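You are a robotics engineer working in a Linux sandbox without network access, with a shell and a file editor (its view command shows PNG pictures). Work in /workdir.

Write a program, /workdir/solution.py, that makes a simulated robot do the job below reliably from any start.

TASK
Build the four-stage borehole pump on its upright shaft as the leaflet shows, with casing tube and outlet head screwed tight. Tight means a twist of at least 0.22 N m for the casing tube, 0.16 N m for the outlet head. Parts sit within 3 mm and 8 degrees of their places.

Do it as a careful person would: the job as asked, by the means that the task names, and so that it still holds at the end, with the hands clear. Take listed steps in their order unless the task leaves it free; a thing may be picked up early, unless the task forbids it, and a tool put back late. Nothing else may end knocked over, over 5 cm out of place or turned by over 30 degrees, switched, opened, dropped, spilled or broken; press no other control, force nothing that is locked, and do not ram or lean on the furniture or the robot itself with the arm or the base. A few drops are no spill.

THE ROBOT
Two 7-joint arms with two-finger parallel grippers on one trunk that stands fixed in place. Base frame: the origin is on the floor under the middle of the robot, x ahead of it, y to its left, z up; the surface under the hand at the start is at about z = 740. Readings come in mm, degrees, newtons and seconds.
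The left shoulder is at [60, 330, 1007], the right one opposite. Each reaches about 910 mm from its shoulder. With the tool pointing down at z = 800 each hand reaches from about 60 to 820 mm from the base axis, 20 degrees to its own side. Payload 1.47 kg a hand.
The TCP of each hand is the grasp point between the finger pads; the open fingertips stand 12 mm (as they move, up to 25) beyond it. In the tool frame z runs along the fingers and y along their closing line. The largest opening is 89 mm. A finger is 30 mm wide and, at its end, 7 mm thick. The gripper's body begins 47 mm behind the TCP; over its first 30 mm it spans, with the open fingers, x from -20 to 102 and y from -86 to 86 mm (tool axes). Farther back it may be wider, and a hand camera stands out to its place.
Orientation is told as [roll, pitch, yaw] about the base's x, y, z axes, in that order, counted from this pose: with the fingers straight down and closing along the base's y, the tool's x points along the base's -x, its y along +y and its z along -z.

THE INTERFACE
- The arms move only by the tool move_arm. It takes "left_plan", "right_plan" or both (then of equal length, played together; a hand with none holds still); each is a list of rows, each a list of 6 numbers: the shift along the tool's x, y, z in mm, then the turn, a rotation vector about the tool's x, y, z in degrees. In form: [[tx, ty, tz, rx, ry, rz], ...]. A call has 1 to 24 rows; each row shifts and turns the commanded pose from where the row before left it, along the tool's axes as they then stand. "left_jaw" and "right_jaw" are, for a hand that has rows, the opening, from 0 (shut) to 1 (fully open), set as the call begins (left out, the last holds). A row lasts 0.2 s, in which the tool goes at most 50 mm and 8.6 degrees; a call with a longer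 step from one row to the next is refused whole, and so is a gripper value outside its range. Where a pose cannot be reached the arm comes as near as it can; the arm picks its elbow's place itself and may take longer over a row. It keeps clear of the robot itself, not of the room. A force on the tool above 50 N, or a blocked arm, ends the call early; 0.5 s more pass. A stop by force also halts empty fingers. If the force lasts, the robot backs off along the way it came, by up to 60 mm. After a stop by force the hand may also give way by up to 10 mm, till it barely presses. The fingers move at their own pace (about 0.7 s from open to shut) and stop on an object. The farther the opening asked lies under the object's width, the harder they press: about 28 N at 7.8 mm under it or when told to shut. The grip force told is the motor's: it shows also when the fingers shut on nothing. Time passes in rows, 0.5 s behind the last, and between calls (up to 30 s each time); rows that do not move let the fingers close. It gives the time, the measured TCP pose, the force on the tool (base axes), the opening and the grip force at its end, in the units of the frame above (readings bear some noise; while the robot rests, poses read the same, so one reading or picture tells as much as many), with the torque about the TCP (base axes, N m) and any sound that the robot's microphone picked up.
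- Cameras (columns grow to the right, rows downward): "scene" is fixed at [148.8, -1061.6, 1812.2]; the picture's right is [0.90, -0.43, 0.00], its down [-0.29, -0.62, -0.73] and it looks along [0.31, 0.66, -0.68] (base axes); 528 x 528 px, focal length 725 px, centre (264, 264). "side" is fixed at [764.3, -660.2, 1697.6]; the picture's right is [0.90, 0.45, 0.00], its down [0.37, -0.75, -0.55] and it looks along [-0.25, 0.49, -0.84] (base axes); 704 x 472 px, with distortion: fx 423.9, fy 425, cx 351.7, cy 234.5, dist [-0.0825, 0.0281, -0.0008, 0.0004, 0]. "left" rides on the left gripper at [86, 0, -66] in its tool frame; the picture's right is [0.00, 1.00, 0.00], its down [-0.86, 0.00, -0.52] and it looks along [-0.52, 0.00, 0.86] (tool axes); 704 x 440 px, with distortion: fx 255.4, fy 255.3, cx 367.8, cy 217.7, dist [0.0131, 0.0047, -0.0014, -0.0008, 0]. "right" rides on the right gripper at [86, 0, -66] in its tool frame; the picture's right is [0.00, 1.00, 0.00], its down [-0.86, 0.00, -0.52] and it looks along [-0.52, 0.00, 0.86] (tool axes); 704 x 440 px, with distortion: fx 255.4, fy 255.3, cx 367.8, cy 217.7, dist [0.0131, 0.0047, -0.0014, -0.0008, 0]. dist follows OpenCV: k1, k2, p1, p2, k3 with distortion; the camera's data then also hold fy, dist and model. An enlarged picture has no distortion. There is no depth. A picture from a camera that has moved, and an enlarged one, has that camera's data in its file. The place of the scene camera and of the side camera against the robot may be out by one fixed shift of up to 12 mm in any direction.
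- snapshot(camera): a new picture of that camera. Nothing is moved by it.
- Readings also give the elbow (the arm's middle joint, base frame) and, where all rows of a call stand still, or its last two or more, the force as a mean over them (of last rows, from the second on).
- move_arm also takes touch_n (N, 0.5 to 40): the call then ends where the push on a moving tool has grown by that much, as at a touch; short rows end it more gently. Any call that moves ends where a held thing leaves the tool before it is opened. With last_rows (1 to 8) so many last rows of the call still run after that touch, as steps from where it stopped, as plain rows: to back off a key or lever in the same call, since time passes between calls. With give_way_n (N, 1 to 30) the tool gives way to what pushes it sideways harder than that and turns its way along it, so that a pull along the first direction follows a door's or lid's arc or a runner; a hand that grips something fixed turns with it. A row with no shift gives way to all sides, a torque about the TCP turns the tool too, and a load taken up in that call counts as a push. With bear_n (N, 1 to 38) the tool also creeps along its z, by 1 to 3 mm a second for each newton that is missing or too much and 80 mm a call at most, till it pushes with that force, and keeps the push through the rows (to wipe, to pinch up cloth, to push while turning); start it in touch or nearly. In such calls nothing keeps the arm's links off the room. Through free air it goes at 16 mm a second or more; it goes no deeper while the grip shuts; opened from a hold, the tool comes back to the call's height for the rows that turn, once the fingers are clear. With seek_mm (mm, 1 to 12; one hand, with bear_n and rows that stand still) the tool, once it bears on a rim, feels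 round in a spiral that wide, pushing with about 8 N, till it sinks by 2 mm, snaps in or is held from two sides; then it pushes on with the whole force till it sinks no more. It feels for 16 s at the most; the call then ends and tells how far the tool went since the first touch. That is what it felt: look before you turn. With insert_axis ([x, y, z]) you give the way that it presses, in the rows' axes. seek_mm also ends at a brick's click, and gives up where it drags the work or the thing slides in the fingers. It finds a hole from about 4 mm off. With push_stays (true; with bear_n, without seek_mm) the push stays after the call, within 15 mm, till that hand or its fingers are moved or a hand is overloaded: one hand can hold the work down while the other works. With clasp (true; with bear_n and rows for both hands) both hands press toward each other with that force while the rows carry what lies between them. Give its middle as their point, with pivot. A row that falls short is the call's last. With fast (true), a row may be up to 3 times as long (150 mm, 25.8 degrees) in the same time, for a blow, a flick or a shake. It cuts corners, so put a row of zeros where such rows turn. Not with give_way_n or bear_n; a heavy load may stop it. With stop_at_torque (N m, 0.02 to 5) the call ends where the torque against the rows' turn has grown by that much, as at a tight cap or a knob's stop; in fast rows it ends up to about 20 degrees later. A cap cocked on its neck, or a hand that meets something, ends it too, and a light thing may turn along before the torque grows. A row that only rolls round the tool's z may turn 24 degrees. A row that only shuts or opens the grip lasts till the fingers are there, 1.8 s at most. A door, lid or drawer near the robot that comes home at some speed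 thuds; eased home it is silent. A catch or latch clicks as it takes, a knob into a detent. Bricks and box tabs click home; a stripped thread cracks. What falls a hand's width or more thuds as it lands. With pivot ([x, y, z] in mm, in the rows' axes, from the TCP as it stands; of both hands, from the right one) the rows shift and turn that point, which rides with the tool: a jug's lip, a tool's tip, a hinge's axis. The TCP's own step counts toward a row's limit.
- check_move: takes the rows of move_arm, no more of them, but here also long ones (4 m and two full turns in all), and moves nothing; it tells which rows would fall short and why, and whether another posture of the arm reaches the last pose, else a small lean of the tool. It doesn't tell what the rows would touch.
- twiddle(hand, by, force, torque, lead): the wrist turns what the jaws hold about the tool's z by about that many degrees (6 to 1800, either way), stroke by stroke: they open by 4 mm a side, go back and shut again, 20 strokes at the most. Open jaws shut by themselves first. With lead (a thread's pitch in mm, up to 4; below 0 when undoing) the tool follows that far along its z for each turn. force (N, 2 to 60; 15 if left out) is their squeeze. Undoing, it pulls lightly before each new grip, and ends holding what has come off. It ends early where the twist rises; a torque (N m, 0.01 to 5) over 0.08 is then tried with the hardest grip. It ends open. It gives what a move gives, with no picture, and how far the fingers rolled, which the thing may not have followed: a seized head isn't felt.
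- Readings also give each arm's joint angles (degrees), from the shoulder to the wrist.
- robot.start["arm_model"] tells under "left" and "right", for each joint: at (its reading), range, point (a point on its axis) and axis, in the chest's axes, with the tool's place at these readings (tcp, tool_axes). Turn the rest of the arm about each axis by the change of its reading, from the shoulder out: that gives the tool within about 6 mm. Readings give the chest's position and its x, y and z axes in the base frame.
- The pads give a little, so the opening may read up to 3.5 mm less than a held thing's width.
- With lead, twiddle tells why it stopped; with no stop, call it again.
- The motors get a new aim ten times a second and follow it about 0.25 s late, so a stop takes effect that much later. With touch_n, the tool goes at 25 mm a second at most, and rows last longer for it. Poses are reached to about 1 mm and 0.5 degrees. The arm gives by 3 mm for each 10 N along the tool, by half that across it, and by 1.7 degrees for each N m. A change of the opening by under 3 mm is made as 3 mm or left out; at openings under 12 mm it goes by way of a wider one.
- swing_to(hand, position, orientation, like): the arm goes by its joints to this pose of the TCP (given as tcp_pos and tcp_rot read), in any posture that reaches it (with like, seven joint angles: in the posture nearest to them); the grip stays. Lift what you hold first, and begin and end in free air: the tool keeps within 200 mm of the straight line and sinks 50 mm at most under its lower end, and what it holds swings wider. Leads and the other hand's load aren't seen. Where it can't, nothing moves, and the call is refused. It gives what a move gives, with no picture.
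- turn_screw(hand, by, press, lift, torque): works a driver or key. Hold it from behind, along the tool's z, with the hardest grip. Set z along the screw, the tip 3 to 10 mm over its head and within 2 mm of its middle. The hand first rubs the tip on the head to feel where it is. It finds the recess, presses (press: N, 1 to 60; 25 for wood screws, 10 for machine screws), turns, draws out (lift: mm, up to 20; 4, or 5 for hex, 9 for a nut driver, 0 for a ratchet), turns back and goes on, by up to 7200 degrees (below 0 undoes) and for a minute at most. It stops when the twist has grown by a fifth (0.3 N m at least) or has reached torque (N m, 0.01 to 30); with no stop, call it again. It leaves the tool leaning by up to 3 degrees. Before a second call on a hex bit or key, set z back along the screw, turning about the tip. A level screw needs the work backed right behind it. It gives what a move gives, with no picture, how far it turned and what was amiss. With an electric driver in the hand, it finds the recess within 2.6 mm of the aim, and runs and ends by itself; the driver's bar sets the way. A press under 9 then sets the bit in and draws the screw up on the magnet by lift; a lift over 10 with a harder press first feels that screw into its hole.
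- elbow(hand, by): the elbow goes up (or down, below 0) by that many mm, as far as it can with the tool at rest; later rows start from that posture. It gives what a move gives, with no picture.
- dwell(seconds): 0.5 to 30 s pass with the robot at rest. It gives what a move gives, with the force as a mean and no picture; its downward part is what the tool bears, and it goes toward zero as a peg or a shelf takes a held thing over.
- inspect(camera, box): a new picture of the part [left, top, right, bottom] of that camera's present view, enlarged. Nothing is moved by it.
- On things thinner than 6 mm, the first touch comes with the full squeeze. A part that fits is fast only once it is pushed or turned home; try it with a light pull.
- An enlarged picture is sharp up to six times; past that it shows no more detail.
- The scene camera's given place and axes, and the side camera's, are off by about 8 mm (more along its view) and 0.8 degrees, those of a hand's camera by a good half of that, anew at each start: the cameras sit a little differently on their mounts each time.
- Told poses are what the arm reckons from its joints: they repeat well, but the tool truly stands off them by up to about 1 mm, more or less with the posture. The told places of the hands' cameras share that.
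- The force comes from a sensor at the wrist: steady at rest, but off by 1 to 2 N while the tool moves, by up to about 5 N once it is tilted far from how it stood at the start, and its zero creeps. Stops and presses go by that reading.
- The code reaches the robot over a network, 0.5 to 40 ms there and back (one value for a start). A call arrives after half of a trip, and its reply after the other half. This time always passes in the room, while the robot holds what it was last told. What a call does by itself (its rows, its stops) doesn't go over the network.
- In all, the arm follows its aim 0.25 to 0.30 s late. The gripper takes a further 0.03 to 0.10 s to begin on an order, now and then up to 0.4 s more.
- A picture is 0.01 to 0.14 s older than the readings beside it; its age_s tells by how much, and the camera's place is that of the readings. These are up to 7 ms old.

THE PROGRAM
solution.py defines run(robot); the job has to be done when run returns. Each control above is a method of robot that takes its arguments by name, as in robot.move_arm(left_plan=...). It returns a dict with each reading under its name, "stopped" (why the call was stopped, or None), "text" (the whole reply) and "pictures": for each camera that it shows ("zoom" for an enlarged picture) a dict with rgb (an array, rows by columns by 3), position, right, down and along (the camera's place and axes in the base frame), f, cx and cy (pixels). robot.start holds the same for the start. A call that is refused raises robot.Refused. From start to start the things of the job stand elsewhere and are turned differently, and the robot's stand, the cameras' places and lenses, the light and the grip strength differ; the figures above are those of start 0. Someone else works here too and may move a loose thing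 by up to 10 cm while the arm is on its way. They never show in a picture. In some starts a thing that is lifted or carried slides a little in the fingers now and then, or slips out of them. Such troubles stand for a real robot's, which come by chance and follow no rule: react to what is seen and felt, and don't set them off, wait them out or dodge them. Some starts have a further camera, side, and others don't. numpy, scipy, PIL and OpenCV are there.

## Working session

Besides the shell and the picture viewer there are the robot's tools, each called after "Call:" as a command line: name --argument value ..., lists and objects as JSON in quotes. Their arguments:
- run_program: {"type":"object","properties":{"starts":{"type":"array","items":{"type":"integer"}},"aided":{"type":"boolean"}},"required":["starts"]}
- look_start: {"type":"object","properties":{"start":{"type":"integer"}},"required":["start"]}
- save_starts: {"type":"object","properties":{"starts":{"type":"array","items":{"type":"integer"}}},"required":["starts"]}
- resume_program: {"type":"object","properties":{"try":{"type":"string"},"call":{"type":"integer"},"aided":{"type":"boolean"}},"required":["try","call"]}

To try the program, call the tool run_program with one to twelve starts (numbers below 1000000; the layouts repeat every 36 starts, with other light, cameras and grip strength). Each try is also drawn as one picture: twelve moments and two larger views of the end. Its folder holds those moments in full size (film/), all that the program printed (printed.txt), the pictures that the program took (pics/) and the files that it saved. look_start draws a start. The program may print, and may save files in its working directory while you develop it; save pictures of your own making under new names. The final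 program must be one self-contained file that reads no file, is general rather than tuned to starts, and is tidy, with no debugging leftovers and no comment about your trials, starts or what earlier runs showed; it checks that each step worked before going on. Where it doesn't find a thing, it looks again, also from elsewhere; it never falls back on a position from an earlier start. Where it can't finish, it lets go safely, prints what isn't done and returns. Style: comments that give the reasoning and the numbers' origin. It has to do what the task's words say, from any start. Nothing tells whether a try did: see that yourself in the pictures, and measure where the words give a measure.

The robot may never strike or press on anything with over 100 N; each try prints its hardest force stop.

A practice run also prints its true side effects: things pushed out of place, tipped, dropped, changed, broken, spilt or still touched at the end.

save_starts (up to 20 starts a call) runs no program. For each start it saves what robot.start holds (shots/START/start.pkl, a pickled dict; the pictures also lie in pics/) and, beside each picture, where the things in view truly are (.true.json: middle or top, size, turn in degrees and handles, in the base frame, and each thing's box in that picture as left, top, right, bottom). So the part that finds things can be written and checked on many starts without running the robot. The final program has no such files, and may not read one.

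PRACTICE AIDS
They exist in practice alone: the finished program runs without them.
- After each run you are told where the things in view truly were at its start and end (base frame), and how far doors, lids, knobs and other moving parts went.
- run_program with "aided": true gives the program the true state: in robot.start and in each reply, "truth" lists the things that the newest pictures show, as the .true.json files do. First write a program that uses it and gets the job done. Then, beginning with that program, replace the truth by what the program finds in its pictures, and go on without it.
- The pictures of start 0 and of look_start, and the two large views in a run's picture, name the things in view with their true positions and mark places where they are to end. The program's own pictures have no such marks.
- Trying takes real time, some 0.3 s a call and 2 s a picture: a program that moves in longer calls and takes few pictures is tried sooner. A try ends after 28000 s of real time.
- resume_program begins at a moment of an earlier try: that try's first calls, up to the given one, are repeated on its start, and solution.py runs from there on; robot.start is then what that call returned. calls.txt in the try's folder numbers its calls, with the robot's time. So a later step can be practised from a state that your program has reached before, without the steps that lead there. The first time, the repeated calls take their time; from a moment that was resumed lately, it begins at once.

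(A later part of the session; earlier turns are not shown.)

View /workdir/v/b.png

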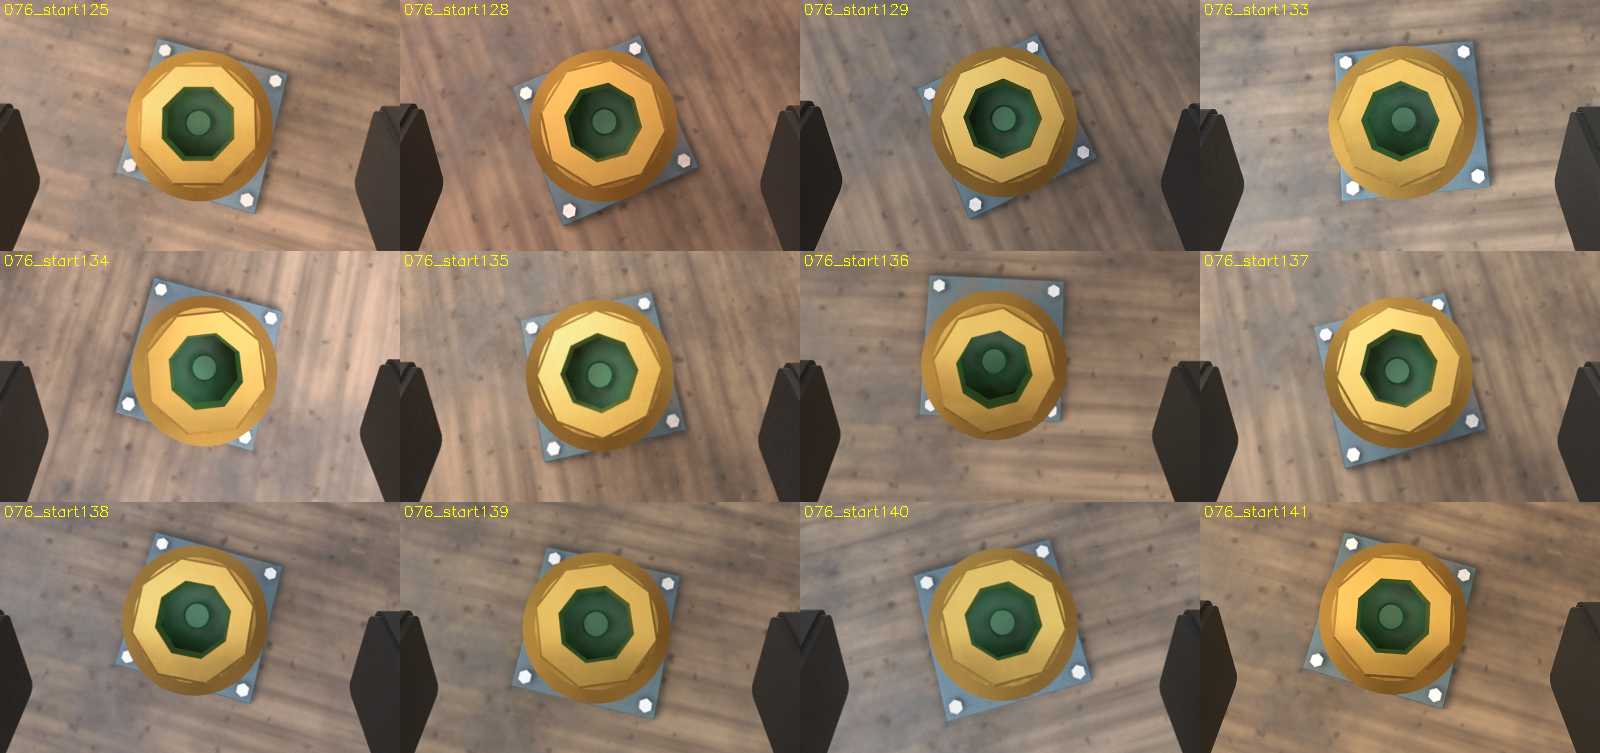

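View /workdir/v/a.png

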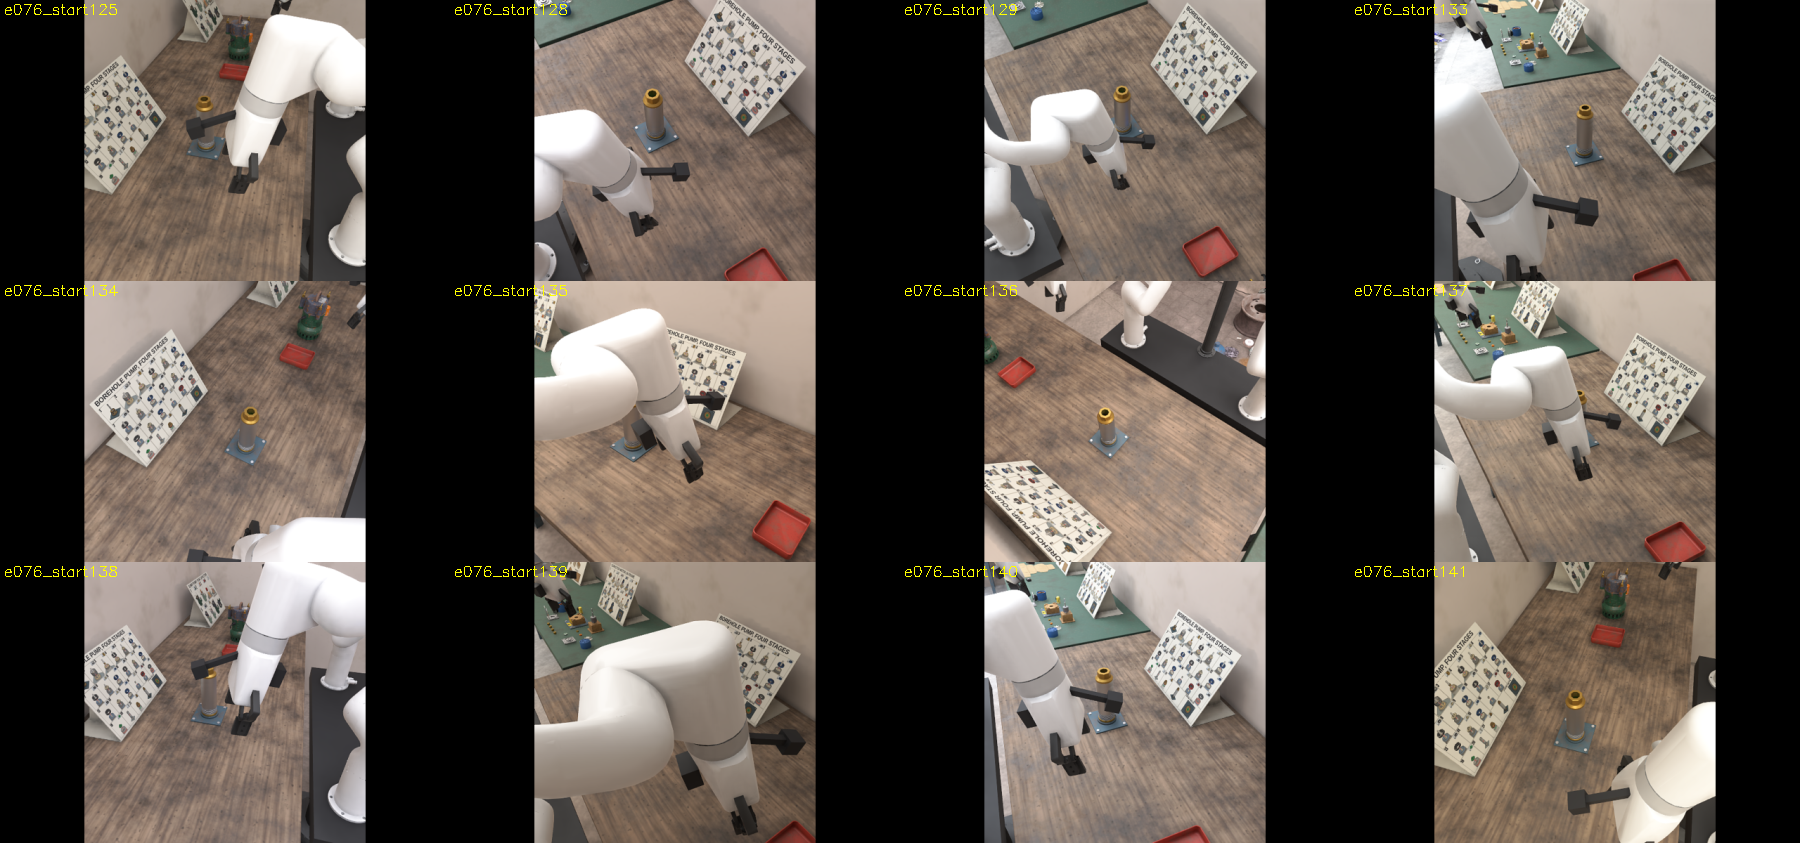

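```bash
cd /workdir; sed -n 420,900p solution.py
```

```text
        points = values[:, None, :3] + apothem * level(normals) + along * level(normals + 90)
        return points, points + 0.1 * level(normals + 90)
    return outline


def lying_outline(kind):
    """Outline of a part that has fallen over; values: the point under its middle, and its axis's heading."""
    rise, ends = kind.toppled(0.0)[2], kind.wall()
    face_up = rise < -0.5                     # it then shows whole circles, but not its top
    count = 0 if face_up else int(np.clip(16 * np.ptp(ends) / (np.pi * kind.radius), 3, 24))
    # Each point has a radius, a height, a share of the way round, and runs either round or along.
    corners = kind.profile[:-1] if face_up else kind.profile
    arcs = [(*corner, share, 1) for corner in corners for share in np.linspace(-0.95, 0.95, 16)]
    flanks = [(kind.radius, height, side, 0) for side in (-1, 1) for height in np.linspace(*ends, count + 2)[1:-1]]
    radii, heights, shares, on_arc = np.array(arcs + flanks).T[..., None]

    def outline(values, view):
        middle = values[:, None, :3] + kind.reach(-rise) * UP
        axis, across = kind.toppled(values[:, 3:]), level(values[:, 3:] + 90)
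        over = np.cross(axis, across)
        # Seen along the axis, the camera stands at this angle round the part, and sees this far round.
        aside, above = (np.sum((view.place - middle) * way, -1, keepdims=True) for way in (across, over))
        half = np.pi if face_up else np.arccos(np.minimum(kind.radius / np.hypot(above, aside), 1))

        def surface(heights, shares):
            angle = np.arctan2(above, aside) + half * shares
            return middle + axis * (heights - kind.height / 2) + radii * (across * np.cos(angle) + over * np.sin(angle))
        return surface(heights, shares), surface(heights + 0.1 * (1 - on_arc), shares + 0.01 * on_arc)
    return outline


# -------------------------------------------------------------- finding things

def within(colours, ranges):
    return ((colours > np.array(ranges)[:, 0]) & (colours < np.array(ranges)[:, 1])).all(-1)


def colours_at(view, points):
    return colour(sample(view.tone, view.project(points)[None])[0])


def colour_at(view, points):
    return np.median(colours_at(view, points), 0)


def ring_places(view, rings, floor):
    """Feet of whatever shows rings of the size of the clearest of these, at their height."""
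    height = rings[0][1]
    covered = view.on_plane(np.array([[0, 0], [1, 0], [0, 1], [1, 1]]) * view.size, floor + height)[:, :2]
    low, high = np.maximum(covered.min(0), FIELD[0]), np.minimum(covered.max(0), FIELD[1])
    if (high - low).min() < 20:
        return []
    tone, seen = view.plan(low, high - low, floor + height)
    slopes = edge_tensor(tone)
    slopes *= (seen / (slopes[..., 2] + FAINT_EDGE ** 2))[..., None]
    y, x = np.mgrid[-32:33, -32:33]
    pattern = sum(np.exp(-2 * (np.hypot(x, y) - r) ** 2) / r for r, z in rings if abs(z - height) < 1)
    pattern, twice = pattern / pattern.sum(), 2 * np.arctan2(y, x)
    score = (cv2.filter2D(slopes[..., 0], -1, pattern * np.cos(twice))
             + cv2.filter2D(slopes[..., 1], -1, pattern * np.sin(twice)))
    rows, columns = np.nonzero((score > 0.4) & (score == maximum_filter(score, 15)))
    return [at_height(low + place, floor) for place in zip(columns, rows)]


def likeness(view, thing):
    """How well the view shows this part standing there: about 0.7 to 1 for the real one."""
    if not all(within(colour_at(view, thing.foot + circle(r, z)), ranges) for r, z, ranges in thing.kind.bands):
        return 0.0
    return on_edges(view, *round_outline(thing.rings())(thing.foot[None], view), view.slopes).mean()


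def confirm(views, thing):
    """Put the part at its best place near there, and score it by the two best views of the place:
    a ring at another height fits in one view only, and in the others something may hide the part."""
    views = [view for view in views if view.shows(thing.foot + circle(*thing.rings()[0], 8)).all()] or views
    thing.foot, _ = fit(views, round_outline(thing.rings()), thing.foot, (1.5, 1.5, 0), 1)
    thing.score = np.mean(sorted(likeness(view, thing) for view in views)[-2:])


def find_standing(views, kinds, floor=BENCH):
    """The parts that stand, upright or upside down, on the bench or the plate in these views."""
    sightings = []
    for kind, view in itertools.product(kinds, views):
        for rings, axis in ((kind.rings, UP), (kind.underside, -UP)):
            for foot in ring_places(view, rings, floor) if rings else ():
                thing, ground = Thing(kind, foot, axis), colour_at(view, foot + circle(kind.radius + 7, 0))
                # What is round it tells a part from a picture on the leaflet.
                real = kind is BASE or any(within(ground, tone) for tone in (WOOD, SLATE, BLACK))
                if real and likeness(view, thing) > 0.5:
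                    confirm(views, thing)
                    sightings.append(thing)
    things = []
    # Large parts go first, since their hubs and holes can look like small parts.
    for sighting in sorted(sightings, key=lambda s: (s.kind.radius < 10, -s.score)):
        if sighting.score > 0.55 and all(
                np.linalg.norm(sighting.foot - other.foot) > sighting.kind.radius + other.kind.radius - 6
                for other in things if other.kind is not BASE):
            things.append(sighting)
    return things


def colour_map(views, ranges, z=BENCH):
    """On a map of the field with 2 mm cells, the share of the views that show this colour."""
    plans = [view.plan(FIELD[0], (FIELD[1] - FIELD[0]) / 2, z, 2.0) for view in views]
    votes = sum(within(colour(tone), ranges) & seen for tone, seen in plans)
    return votes / np.maximum(sum(seen for _, seen in plans), 1)


def patches(mask, fill, least):
    """The connected patches of such a map as lists of points, the largest first. Gaps under
    `fill` mm are closed, and what is narrower than `least` mm is left out."""
    mask = mask.astype(np.uint8)
    for operation, size in ((cv2.MORPH_CLOSE, fill), (cv2.MORPH_OPEN, least)):
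        disc = cv2.getStructuringElement(cv2.MORPH_ELLIPSE, (int(size / 4) * 2 + 1,) * 2)
        mask = cv2.morphologyEx(mask, operation, disc)
    count, labels = cv2.connectedComponents(mask)
    return sorted((FIELD[0] + 2.0 * np.argwhere(labels.T == label) for label in range(1, count)), key=len, reverse=True)


def find_leaflet(views, axis):
    """The middle of the leaflet's foot and the heading in which it leans away, or None. It stands
    behind the pump. On a map of the bench, its paper begins along its foot in every view."""
    paper = FIELD[0] + 2.0 * np.argwhere(colour_map(views, WHITE).T > 0.3)
    paper = paper[paper[:, 0] > axis[0]]

    def sharpest_start(heading):
        depths = np.sort(paper @ level(heading)[:2])
        lines = np.arange(axis[0], FIELD[1, 0], 1.0)
        before, at, behind = (np.searchsorted(depths, lines + offset) for offset in (-10, 0, 10))
        rise = behind - 2 * at + before
        return rise.max(), lines[rise.argmax()], heading
    cells, depth, heading = max(sharpest_start(heading) for heading in np.arange(-30.0, 30.0, 0.5))
    if 4 * cells < 10 * LEAFLET_WIDTH / 3:
        return None
    # The margin along the foot bears no print, and so shows the whole width.
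    along = paper[np.abs(paper @ level(heading)[:2] - depth - 6) < 4] @ level(heading + 90)[:2]
    middle = max(np.arange(-400.0, 400.0, 2), key=lambda middle: np.sum(np.abs(along - middle) < LEAFLET_WIDTH / 2))
    return depth * level(heading) + middle * level(heading + 90) + BENCH * UP, heading


def find_plate(views, axis):
    """Blocks for the pump's square plate, which is turned as its four white bolts are."""
    ring = axis + circle(71, 8, 360)
    white = sum(within(colours_at(view, ring), WHITE) * view.shows(ring) for view in views)
    diagonal = np.angle(white @ np.exp(4j * np.radians(np.arange(360))), deg=True) / 4
    return [block(axis, PLATE_HEIGHT, 0, PLATE_WIDTH, PLATE_WIDTH, diagonal + 45)] + [
        block(axis + 71 * level(diagonal + quarter), 9, 6) for quarter in (0, 90, 180, 270)]


def find_trays(views):
    """Blocks for red things that are much larger than the spider."""
    boxes = [cv2.minAreaRect(points.astype(np.float32))
             for points in patches(colour_map(views, RED, BENCH + 20) > 0.5, 20, 70)]
    return [block(middle, 35, 3, *size, heading) for middle, size, heading in boxes if middle[0] > BENCH_FRONT]


def find_traces(views, kind, room):
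    """Places on the bench or the plate that have this kind's colour and about its size, and are
    none of the things in the room. The sharpest come first: stains and shadows have soft edges."""
    (small, large), z = sorted((kind.radius, kind.height / 2)), BENCH + kind.core()
    mask = colour_map(views, kind.side, z) > 0.45
    mask[mask] = room.gaps(np.insert(FIELD[0] + 2.0 * np.argwhere(mask)[:, ::-1], 2, BENCH + 10, 1), 0) > 3
    traces = []
    for points in patches(mask, 6, small / 2):
        foot = at_height(points.mean(0), BENCH)
        # The leaflet's white margin spills over its foot on the map.
        free = Room([], room.leaflet).gaps(foot, 0.7 * small) > 0
        supported = foot[0] > BENCH_FRONT or abs(foot[1]) < STAND_WIDTH / 2
        if free and supported and 0.2 * small < len(points) / large < 3 * large:
            disc = np.vstack([at_height(foot, z) + circle(radius, 0) for radius in np.linspace(2, large + 3, 12)])
            sharpness = np.median([np.sqrt(sample(view.slopes[..., 2], view.project(disc))).mean()
                                   for view in views if view.shows(at_height(foot, z))] or 0)
            traces.append((-sharpness, foot + PLATE_HEIGHT * UP * (room.gaps(foot + UP, 0) < 0)))
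    return [foot for _, foot in sorted(traces, key=lambda trace: trace[0])[:20]]


def find_lying(views, kind, traces):
    """The likeliest fallen part of this kind at these places, or None."""
    things, reach = [], max(kind.radius / 2, 6)
    for foot in traces:
        showing = [view for view in views if view.shows(foot + circle(kind.radius, kind.radius, 8)).any()]
        rough, _ = max((fit(showing, lying_outline(kind), (*foot, heading), (reach, reach, 0, 15), 2)
                        for heading in range(0, 180 if kind.ends_alike() else 360, 30)), key=lambda result: result[1])
        thing = fit_lying(showing, kind, rough[:3], rough[3], reach / 3)
        # From a shadow, the fit can stray to another part of much the same shape.
        core = thing.foot + circle(kind.core() / 3, kind.core())
        tones = [colour_at(view, core) for view in showing if view.shows(core).all()]
        if kind is TUBE or tones and within(np.array(tones), kind.side).mean() > 0.3:
            things.append(thing)
    return max((thing for thing in things if thing.score > 0.48), key=lambda thing: thing.score, default=None)


def fit_lying(views, kind, foot, heading, reach):
    """A fallen part, within `reach` of there and turned so little that its outline stays as near."""
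    swing = min(15, np.degrees(reach / np.hypot(kind.radius, kind.height / 2)))
    values, score = fit(views, lying_outline(kind), (*foot, heading), (reach, reach, 0, swing))
    return Thing(kind, values[:3], kind.toppled(values[3]), score, not kind.ends_alike())


# ---------------------------------------------------------------- kinematics

WRIST_TO_TCP = 247.0    # along the tool's z, from the arm's model
STRETCHED = 23.0        # joint 4 when the arm is at its longest


class Chain:
    """One arm's kinematics, for many postures at once; used to choose postures and check room."""

    def __init__(self, model, chest, side):
        self.side = side                      # +1 for the left arm, -1 for the right one
        self.home = np.array(model["at"])
        self.limits = np.array(model["range"])
        self.points = np.array(model["point"]) + chest
        self.axes = unit(np.array(model["axis"]))
        self.tcp = np.array(model["tcp"]) + chest
        self.tool = Rotation.from_matrix(np.array(model["tool_axes"]).T).as_matrix()
        self.shoulder = self.points[0]

    def forward(self, joints):
        """TCP, tool axes, and each joint's point and axis, for rows of joint angles."""
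        n = len(joints)
        rot, shift = np.tile(np.eye(3), (n, 1, 1)), np.zeros((n, 3))
        points, axes = np.empty((n, 7, 3)), np.empty((n, 7, 3))
        for i in range(7):
            points[:, i], axes[:, i] = rot @ self.points[i] + shift, rot @ self.axes[i]
            rot = rot @ turn(np.outer(joints[:, i] - self.home[i], self.axes[i]))
            shift = points[:, i] - rot @ self.points[i]
        return rot @ self.tcp + shift, rot @ self.tool, points, axes

    def solve(self, tcp, tool, near=None):
        """Postures for rows of poses, and which of them are reached with room to spare.

        Of all postures that reach a pose, this takes the one with the elbow up and the wrist
        least twisted, or with `near` the one next to that posture."""
        tcp, tool = np.reshape(tcp, (-1, 3)), np.reshape(tool, (-1, 3, 3))
        if near is None:
            azimuth = bearing(tcp - WRIST_TO_TCP * tool[:, :, 2] - self.shoulder)
            twist = wrap(bearing(tool[:, :, 1]) + 90 - azimuth)
            joints = np.tile([0.0, 15, 0, 110, 0, 45, 0], (len(tcp), 1))
            joints[:, 0], joints[:, 6] = -self.side * azimuth, self.side * twist
            liked, weight = np.zeros(7), np.array([0, 0, 1, 0, 0.5, 0, 0.05])
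        else:
            joints = np.array(np.broadcast_to(near, (len(tcp), 7)), float)
            liked, weight = joints.copy(), np.full(7, 0.3)
        for step in range(40):
            p, rot, points, axes = self.forward(joints)
            # Lengths count in units of 200 mm, so that they weigh about as much as radians.
            miss = np.c_[(tcp - p) / 200, np.radians(turn_of(tool @ rot.transpose(0, 2, 1)))]
            jac = np.concatenate([np.cross(axes, p[:, None] - points) / 200, axes], 2)
            inverse = jac @ np.linalg.inv(jac.transpose(0, 2, 1) @ jac + 2e-3 * np.eye(6))
            pull = np.radians(liked - joints)[..., None] * weight[:, None] * (step < 30)
            move = (inverse @ (miss[..., None] - jac.transpose(0, 2, 1) @ pull) + pull)[..., 0]
            move /= np.maximum(1, np.abs(move).max(1, keepdims=True) / 0.3)
            joints = np.clip(joints + np.degrees(move), *self.limits.T)
        spare = np.minimum(joints - self.limits[:, 0], self.limits[:, 1] - joints).min(1)
        return joints, (np.abs(miss).max(1) < 0.005) & (spare > 10) & (joints[:, 3] > STRETCHED + 17)


# ----------------------------------------------------------------- clearance

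FULL_OPENING = 88.8     # as the open gripper reads
FINGER_HALF_WIDTH, FINGER_THICKNESS = 15.0, 7.0       # from the task
BODY_RADIUS = 90.0      # of the arms and their pedestals, with the margin that the robot keeps from itself


def finger_reach(opening):
    """How far the fingertips stand beyond the TCP. The fingers ride on 55 mm links that are
    upright at 20 mm opening, which gives the stated 12 mm when open and 25 mm at most."""
    return 25 - 54.8 + np.sqrt(54.8 ** 2 - (opening / 2 - 10) ** 2)


def finger_edge(opening):
    """The point between the fingertips' corners that are lowest when the fingers lean."""
    return np.array([-FINGER_HALF_WIDTH, 0, finger_reach(opening)])


def hand_balls(opening):
    """Balls (x, y, z, radius in the tool's frame) that wrap the hand, after its stated sizes and
    pictures of it; the fingers' come first."""
    tip, pad = finger_reach(opening), opening / 2
    finger = [(x, pad + 3.5, tip - 4, 4.5) for x in (-11, -4, 4, 11)]
    finger += [(x, pad + 6, tip - back, 7.5) for x in (-8, 8) for back in (14, 28)]
    link = [(0, pad + 12, tip - 46, 12), (0, 44 + opening / 3, -43 - opening / 4.5, 15)]
    body = [(0, y, -68, 23) for y in (-32, 0, 32)] + [(0, y, -100, 29) for y in (-24, 24)]
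    body += [(20, y, -59, 15) for y in (-14, 0, 14)]                    # the palm's front edge
    body += [(0, 0, -135, 42), (0, 0, -185, 45), (0, 0, -240, 50)]
    body += [(-38, 0, -95, 27), (90, 0, -75, 20), (62, 0, -97, 12)]     # back box, camera, its stick
    return np.array([(x, s * y, z, r) for x, y, z, r in finger + link for s in (1, -1)] + body)


FINGER_BALLS = 16


def block(foot, height, radius=0.0, length=0.0, width=0.0, heading=0.0):
    """An upright obstacle: a rectangle with `radius` added all round, or just a round post."""
    return np.array(foot[:2]), BENCH + height, radius, np.array([length, width]) / 2, turn(heading * UP)[:2, :2]


class Room:
    """What is in a hand's way: blocks, the leaning leaflet and the robot's own body."""

    def __init__(self, blocks, leaflet=None, body=()):
        self.blocks = blocks
        self.leaflet = leaflet                # middle of its foot, and the heading away from the robot
        self.body = body                      # middles of balls

    def gaps(self, centres, radii):
        """Each ball's distance from the nearest thing, the bench top aside."""
        gap = np.full(centres.shape[:-1], 500.0)
        for middle, top, radius, half, axes in self.blocks:
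            beside = np.linalg.norm(np.maximum(np.abs((centres[..., :2] - middle) @ axes) - half, 0), axis=-1) - radius
            above = centres[..., 2] - top
            outside = np.hypot(np.maximum(beside, 0), np.maximum(above, 0))
            gap = np.minimum(gap, outside + np.minimum(np.maximum(beside, above), 0))
        if len(self.body):
            gap = np.minimum(gap, cdist(centres.reshape(-1, 3), self.body).min(1).reshape(gap.shape) - BODY_RADIUS)
        if self.leaflet is not None:
            foot, heading = self.leaflet
            back, along = (centres - foot) @ level(heading), (centres - foot) @ level(heading + 90)
            up, lean = centres[..., 2] - BENCH, np.radians(LEAFLET_LEAN)
            faces = np.stack([up * np.sin(lean) - back * np.cos(lean),
                              np.abs(along) - LEAFLET_WIDTH / 2, up - LEAFLET_HEIGHT])
            gap = np.minimum(gap, faces.max(0))
        return gap - radii


# -------------------------------------------------------------------- motion

HAND_AT_ZERO = np.diag([-1.0, 1.0, -1.0])     # tool axes at roll = pitch = yaw = 0
CAMERA_ON_TOOL = np.array([86.0, 0.0, -66.0])     # place and direction of view, from the task
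CAMERA_LOOK = np.array([-0.5176, 0.0, 0.8556])
STILL = [[0.0] * 6]
TOUCH = 6.0                                   # N; well over the 2 N that the sensor is off in motion
OVERSHOOT = 22.0                              # a touch is only felt for sure if the move would go on by 10 mm
OUT_OF_REACH = 1000.0                         # as a cost


@dataclass
class Grip:
    """A part in the fingers; its foot and its directions are in the tool's frame."""
    kind: Kind
    width: float
    foot: np.ndarray
    axis: np.ndarray
    upward: np.ndarray = None                 # what is to point up as it is set down, if not its axis
    flats: np.ndarray = None                  # the way that one flat of an impeller's bore faces

    def bottom(self, tool):
        """From the TCP to the point under the part's middle that is level with its lowest one."""
        axis = tool @ self.axis
        return tool @ self.foot + self.kind.height / 2 * axis - self.kind.reach(-axis[2]) * UP

    def balls(self):
        end = min(15.0, self.kind.height / 2)
        return np.array([[*(self.foot + height * self.axis), np.hypot(self.kind.radius, end)]
                         for height in np.linspace(end, self.kind.height - end, 5)])


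def posture_cost(joints):
    """Grows as the elbow folds up or stretches out, and as the wrist twists or straightens: a
    straight wrist has to spin round for small moves."""
    elbow, forearm, wrist, roll = joints[:, 3:].T
    return ((np.maximum(elbow - 140, 0) / 10) ** 2 + (np.maximum(60 - elbow, 0) / 15) ** 2
            + (forearm / 110) ** 4 + (roll / 110) ** 4 + (np.maximum(35 - np.abs(wrist), 0) / 8) ** 2)


def shortage(gaps):
    """Cost of the gaps at fingers, hand and arm; steep where one is much less than wanted."""
    return sum(30 * (np.maximum(wanted - gap, 0) / wanted) ** 2 for gap, wanted in zip(gaps, (7, 16, 30)))


class Hand:
    """One arm with its gripper and camera."""

    def __init__(self, robot, name):
        self.robot, self.name = robot, name
        self.side = 1 if name == "left" else -1
        start = robot.start
        self.chain = Chain(start["arm_model"][name], np.array(start["chest position"]), self.side)
        self.camera = start["pictures"][name]
        self.mount = np.zeros(6)              # the camera's error on its mount, see find_mount()
        self.wood = None                      # the bench's colour, known once it is calibrated
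        self.grip = None
        self.parking = np.array([380.0, self.side * 450.0, 1100.0]), attitude(self.side * 20, 15)
        self.read(start)
        self.aim = self.tcp, self.tool        # the commanded pose, from which rows count

    def read(self, reply):
        def told(key):
            return np.array(reply[f"{self.name}_{key}"], float)
        self.tcp, self.joints = told("tcp_pos"), told("joint angles")
        self.tool = Rotation.from_euler("xyz", told("tcp_rot"), degrees=True).as_matrix() @ HAND_AT_ZERO
        self.force, self.torque = told("contact_force"), told("ft_torque")
        self.opening = float(told("grip_width"))
        self.stopped = reply["stopped"]
        if self.stopped:
            self.aim = self.tcp, self.tool
        if self.grip and self.opening < self.grip.width - 4:
            self.grip = None
            raise Setback("it slipped out of the fingers")

    def foot(self):
        """Where the foot of the part in the fingers is."""
        return self.tcp + self.tool @ self.grip.foot

    def bottom(self):
        return self.tcp + self.grip.bottom(self.tool)

    # ---- moves along straight lines

    def rows(self, rows, opening=None, **options):
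        if opening is not None:
            options[self.name + "_jaw"] = float(np.clip(opening / FULL_OPENING, 0, 1))
        reply = self.robot.move_arm(**{self.name + "_plan": rows}, **options)
        self.read(reply)

    def line(self, tcp, tool=None, **options):
        """Go straight towards a pose. Returns False where the move was stopped."""
        start, axes = self.aim
        tool = axes if tool is None else tool
        spin = turn_of(axes.T @ tool)
        # A row may go 50 mm and 8.6 degrees at most, and a call has up to 24 rows.
        count = int(max(1, np.ceil(np.linalg.norm(tcp - start) / 40), np.ceil(np.linalg.norm(spin) / 8)))
        rows = [[*((axes @ turn(spin * i / count)).T @ (tcp - start) / count).tolist(), *(spin / count).tolist()]
                for i in range(count)]
        self.aim = np.array(tcp, float), tool
        for first in range(0, count, 24):
            self.rows(rows[first:first + 24], **options)
            if self.stopped:
                return False
        return True

    def go(self, tcp, tool=None, within=1.2, **options):
        """Go straight to a pose through free air, and see that it is reached: the arm is good to 1 mm."""
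        tool = self.aim[1] if tool is None else tool
        for _ in range(3):
            if not self.line(tcp, tool, **options):
                raise Setback("the hand was stopped on its way")
            if np.linalg.norm(self.tcp - tcp) > within:
                self.rest()
            if np.linalg.norm(self.tcp - tcp) <= within:
                return
            # In awkward postures the arm falls short and says nothing; rows then count from there.
            self.aim = self.tcp, self.tool
        if np.linalg.norm(self.tcp - tcp) > 2 * within:
            raise Setback("the arm does not reach")

    def rise(self, height):
        if self.aim[0][2] < height:
            self.go(at_height(self.aim[0], height), within=4)

    def lift(self, height):
        """Rise till what it holds, or else its fingertips, are this high over the bench."""
        lowest = self.bottom()[2] if self.grip else self.tcp[2] - 30
        self.rise(self.tcp[2] + BENCH + height - lowest)

    def feel_down(self, depth):
        """Go down by so much at most; True where that ended at a touch."""
        return not self.line(self.aim[0] - depth * UP, touch_n=TOUCH)

    def jaws(self, opening):
        """Set the opening; opening the jaws lets go of what they hold."""
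        if opening > self.opening:
            self.grip = None
        if abs(opening - self.opening) > 1:
            self.rows(STILL, opening)

    def take(self, grip):
        self.jaws(0)
        # The pads give by up to 3.5 mm. The head is an octagon, which they may meet across its corners.
        if not -3.5 < self.opening - grip.width < (4.5 if grip.kind is HEAD else 2):
            raise Setback("the fingers have not closed on it")
        self.grip = grip

    def rest(self):
        """Stand still for a steady force reading."""
        self.rows(STILL * 2)
        return self.force

    # ---- judging ways
```

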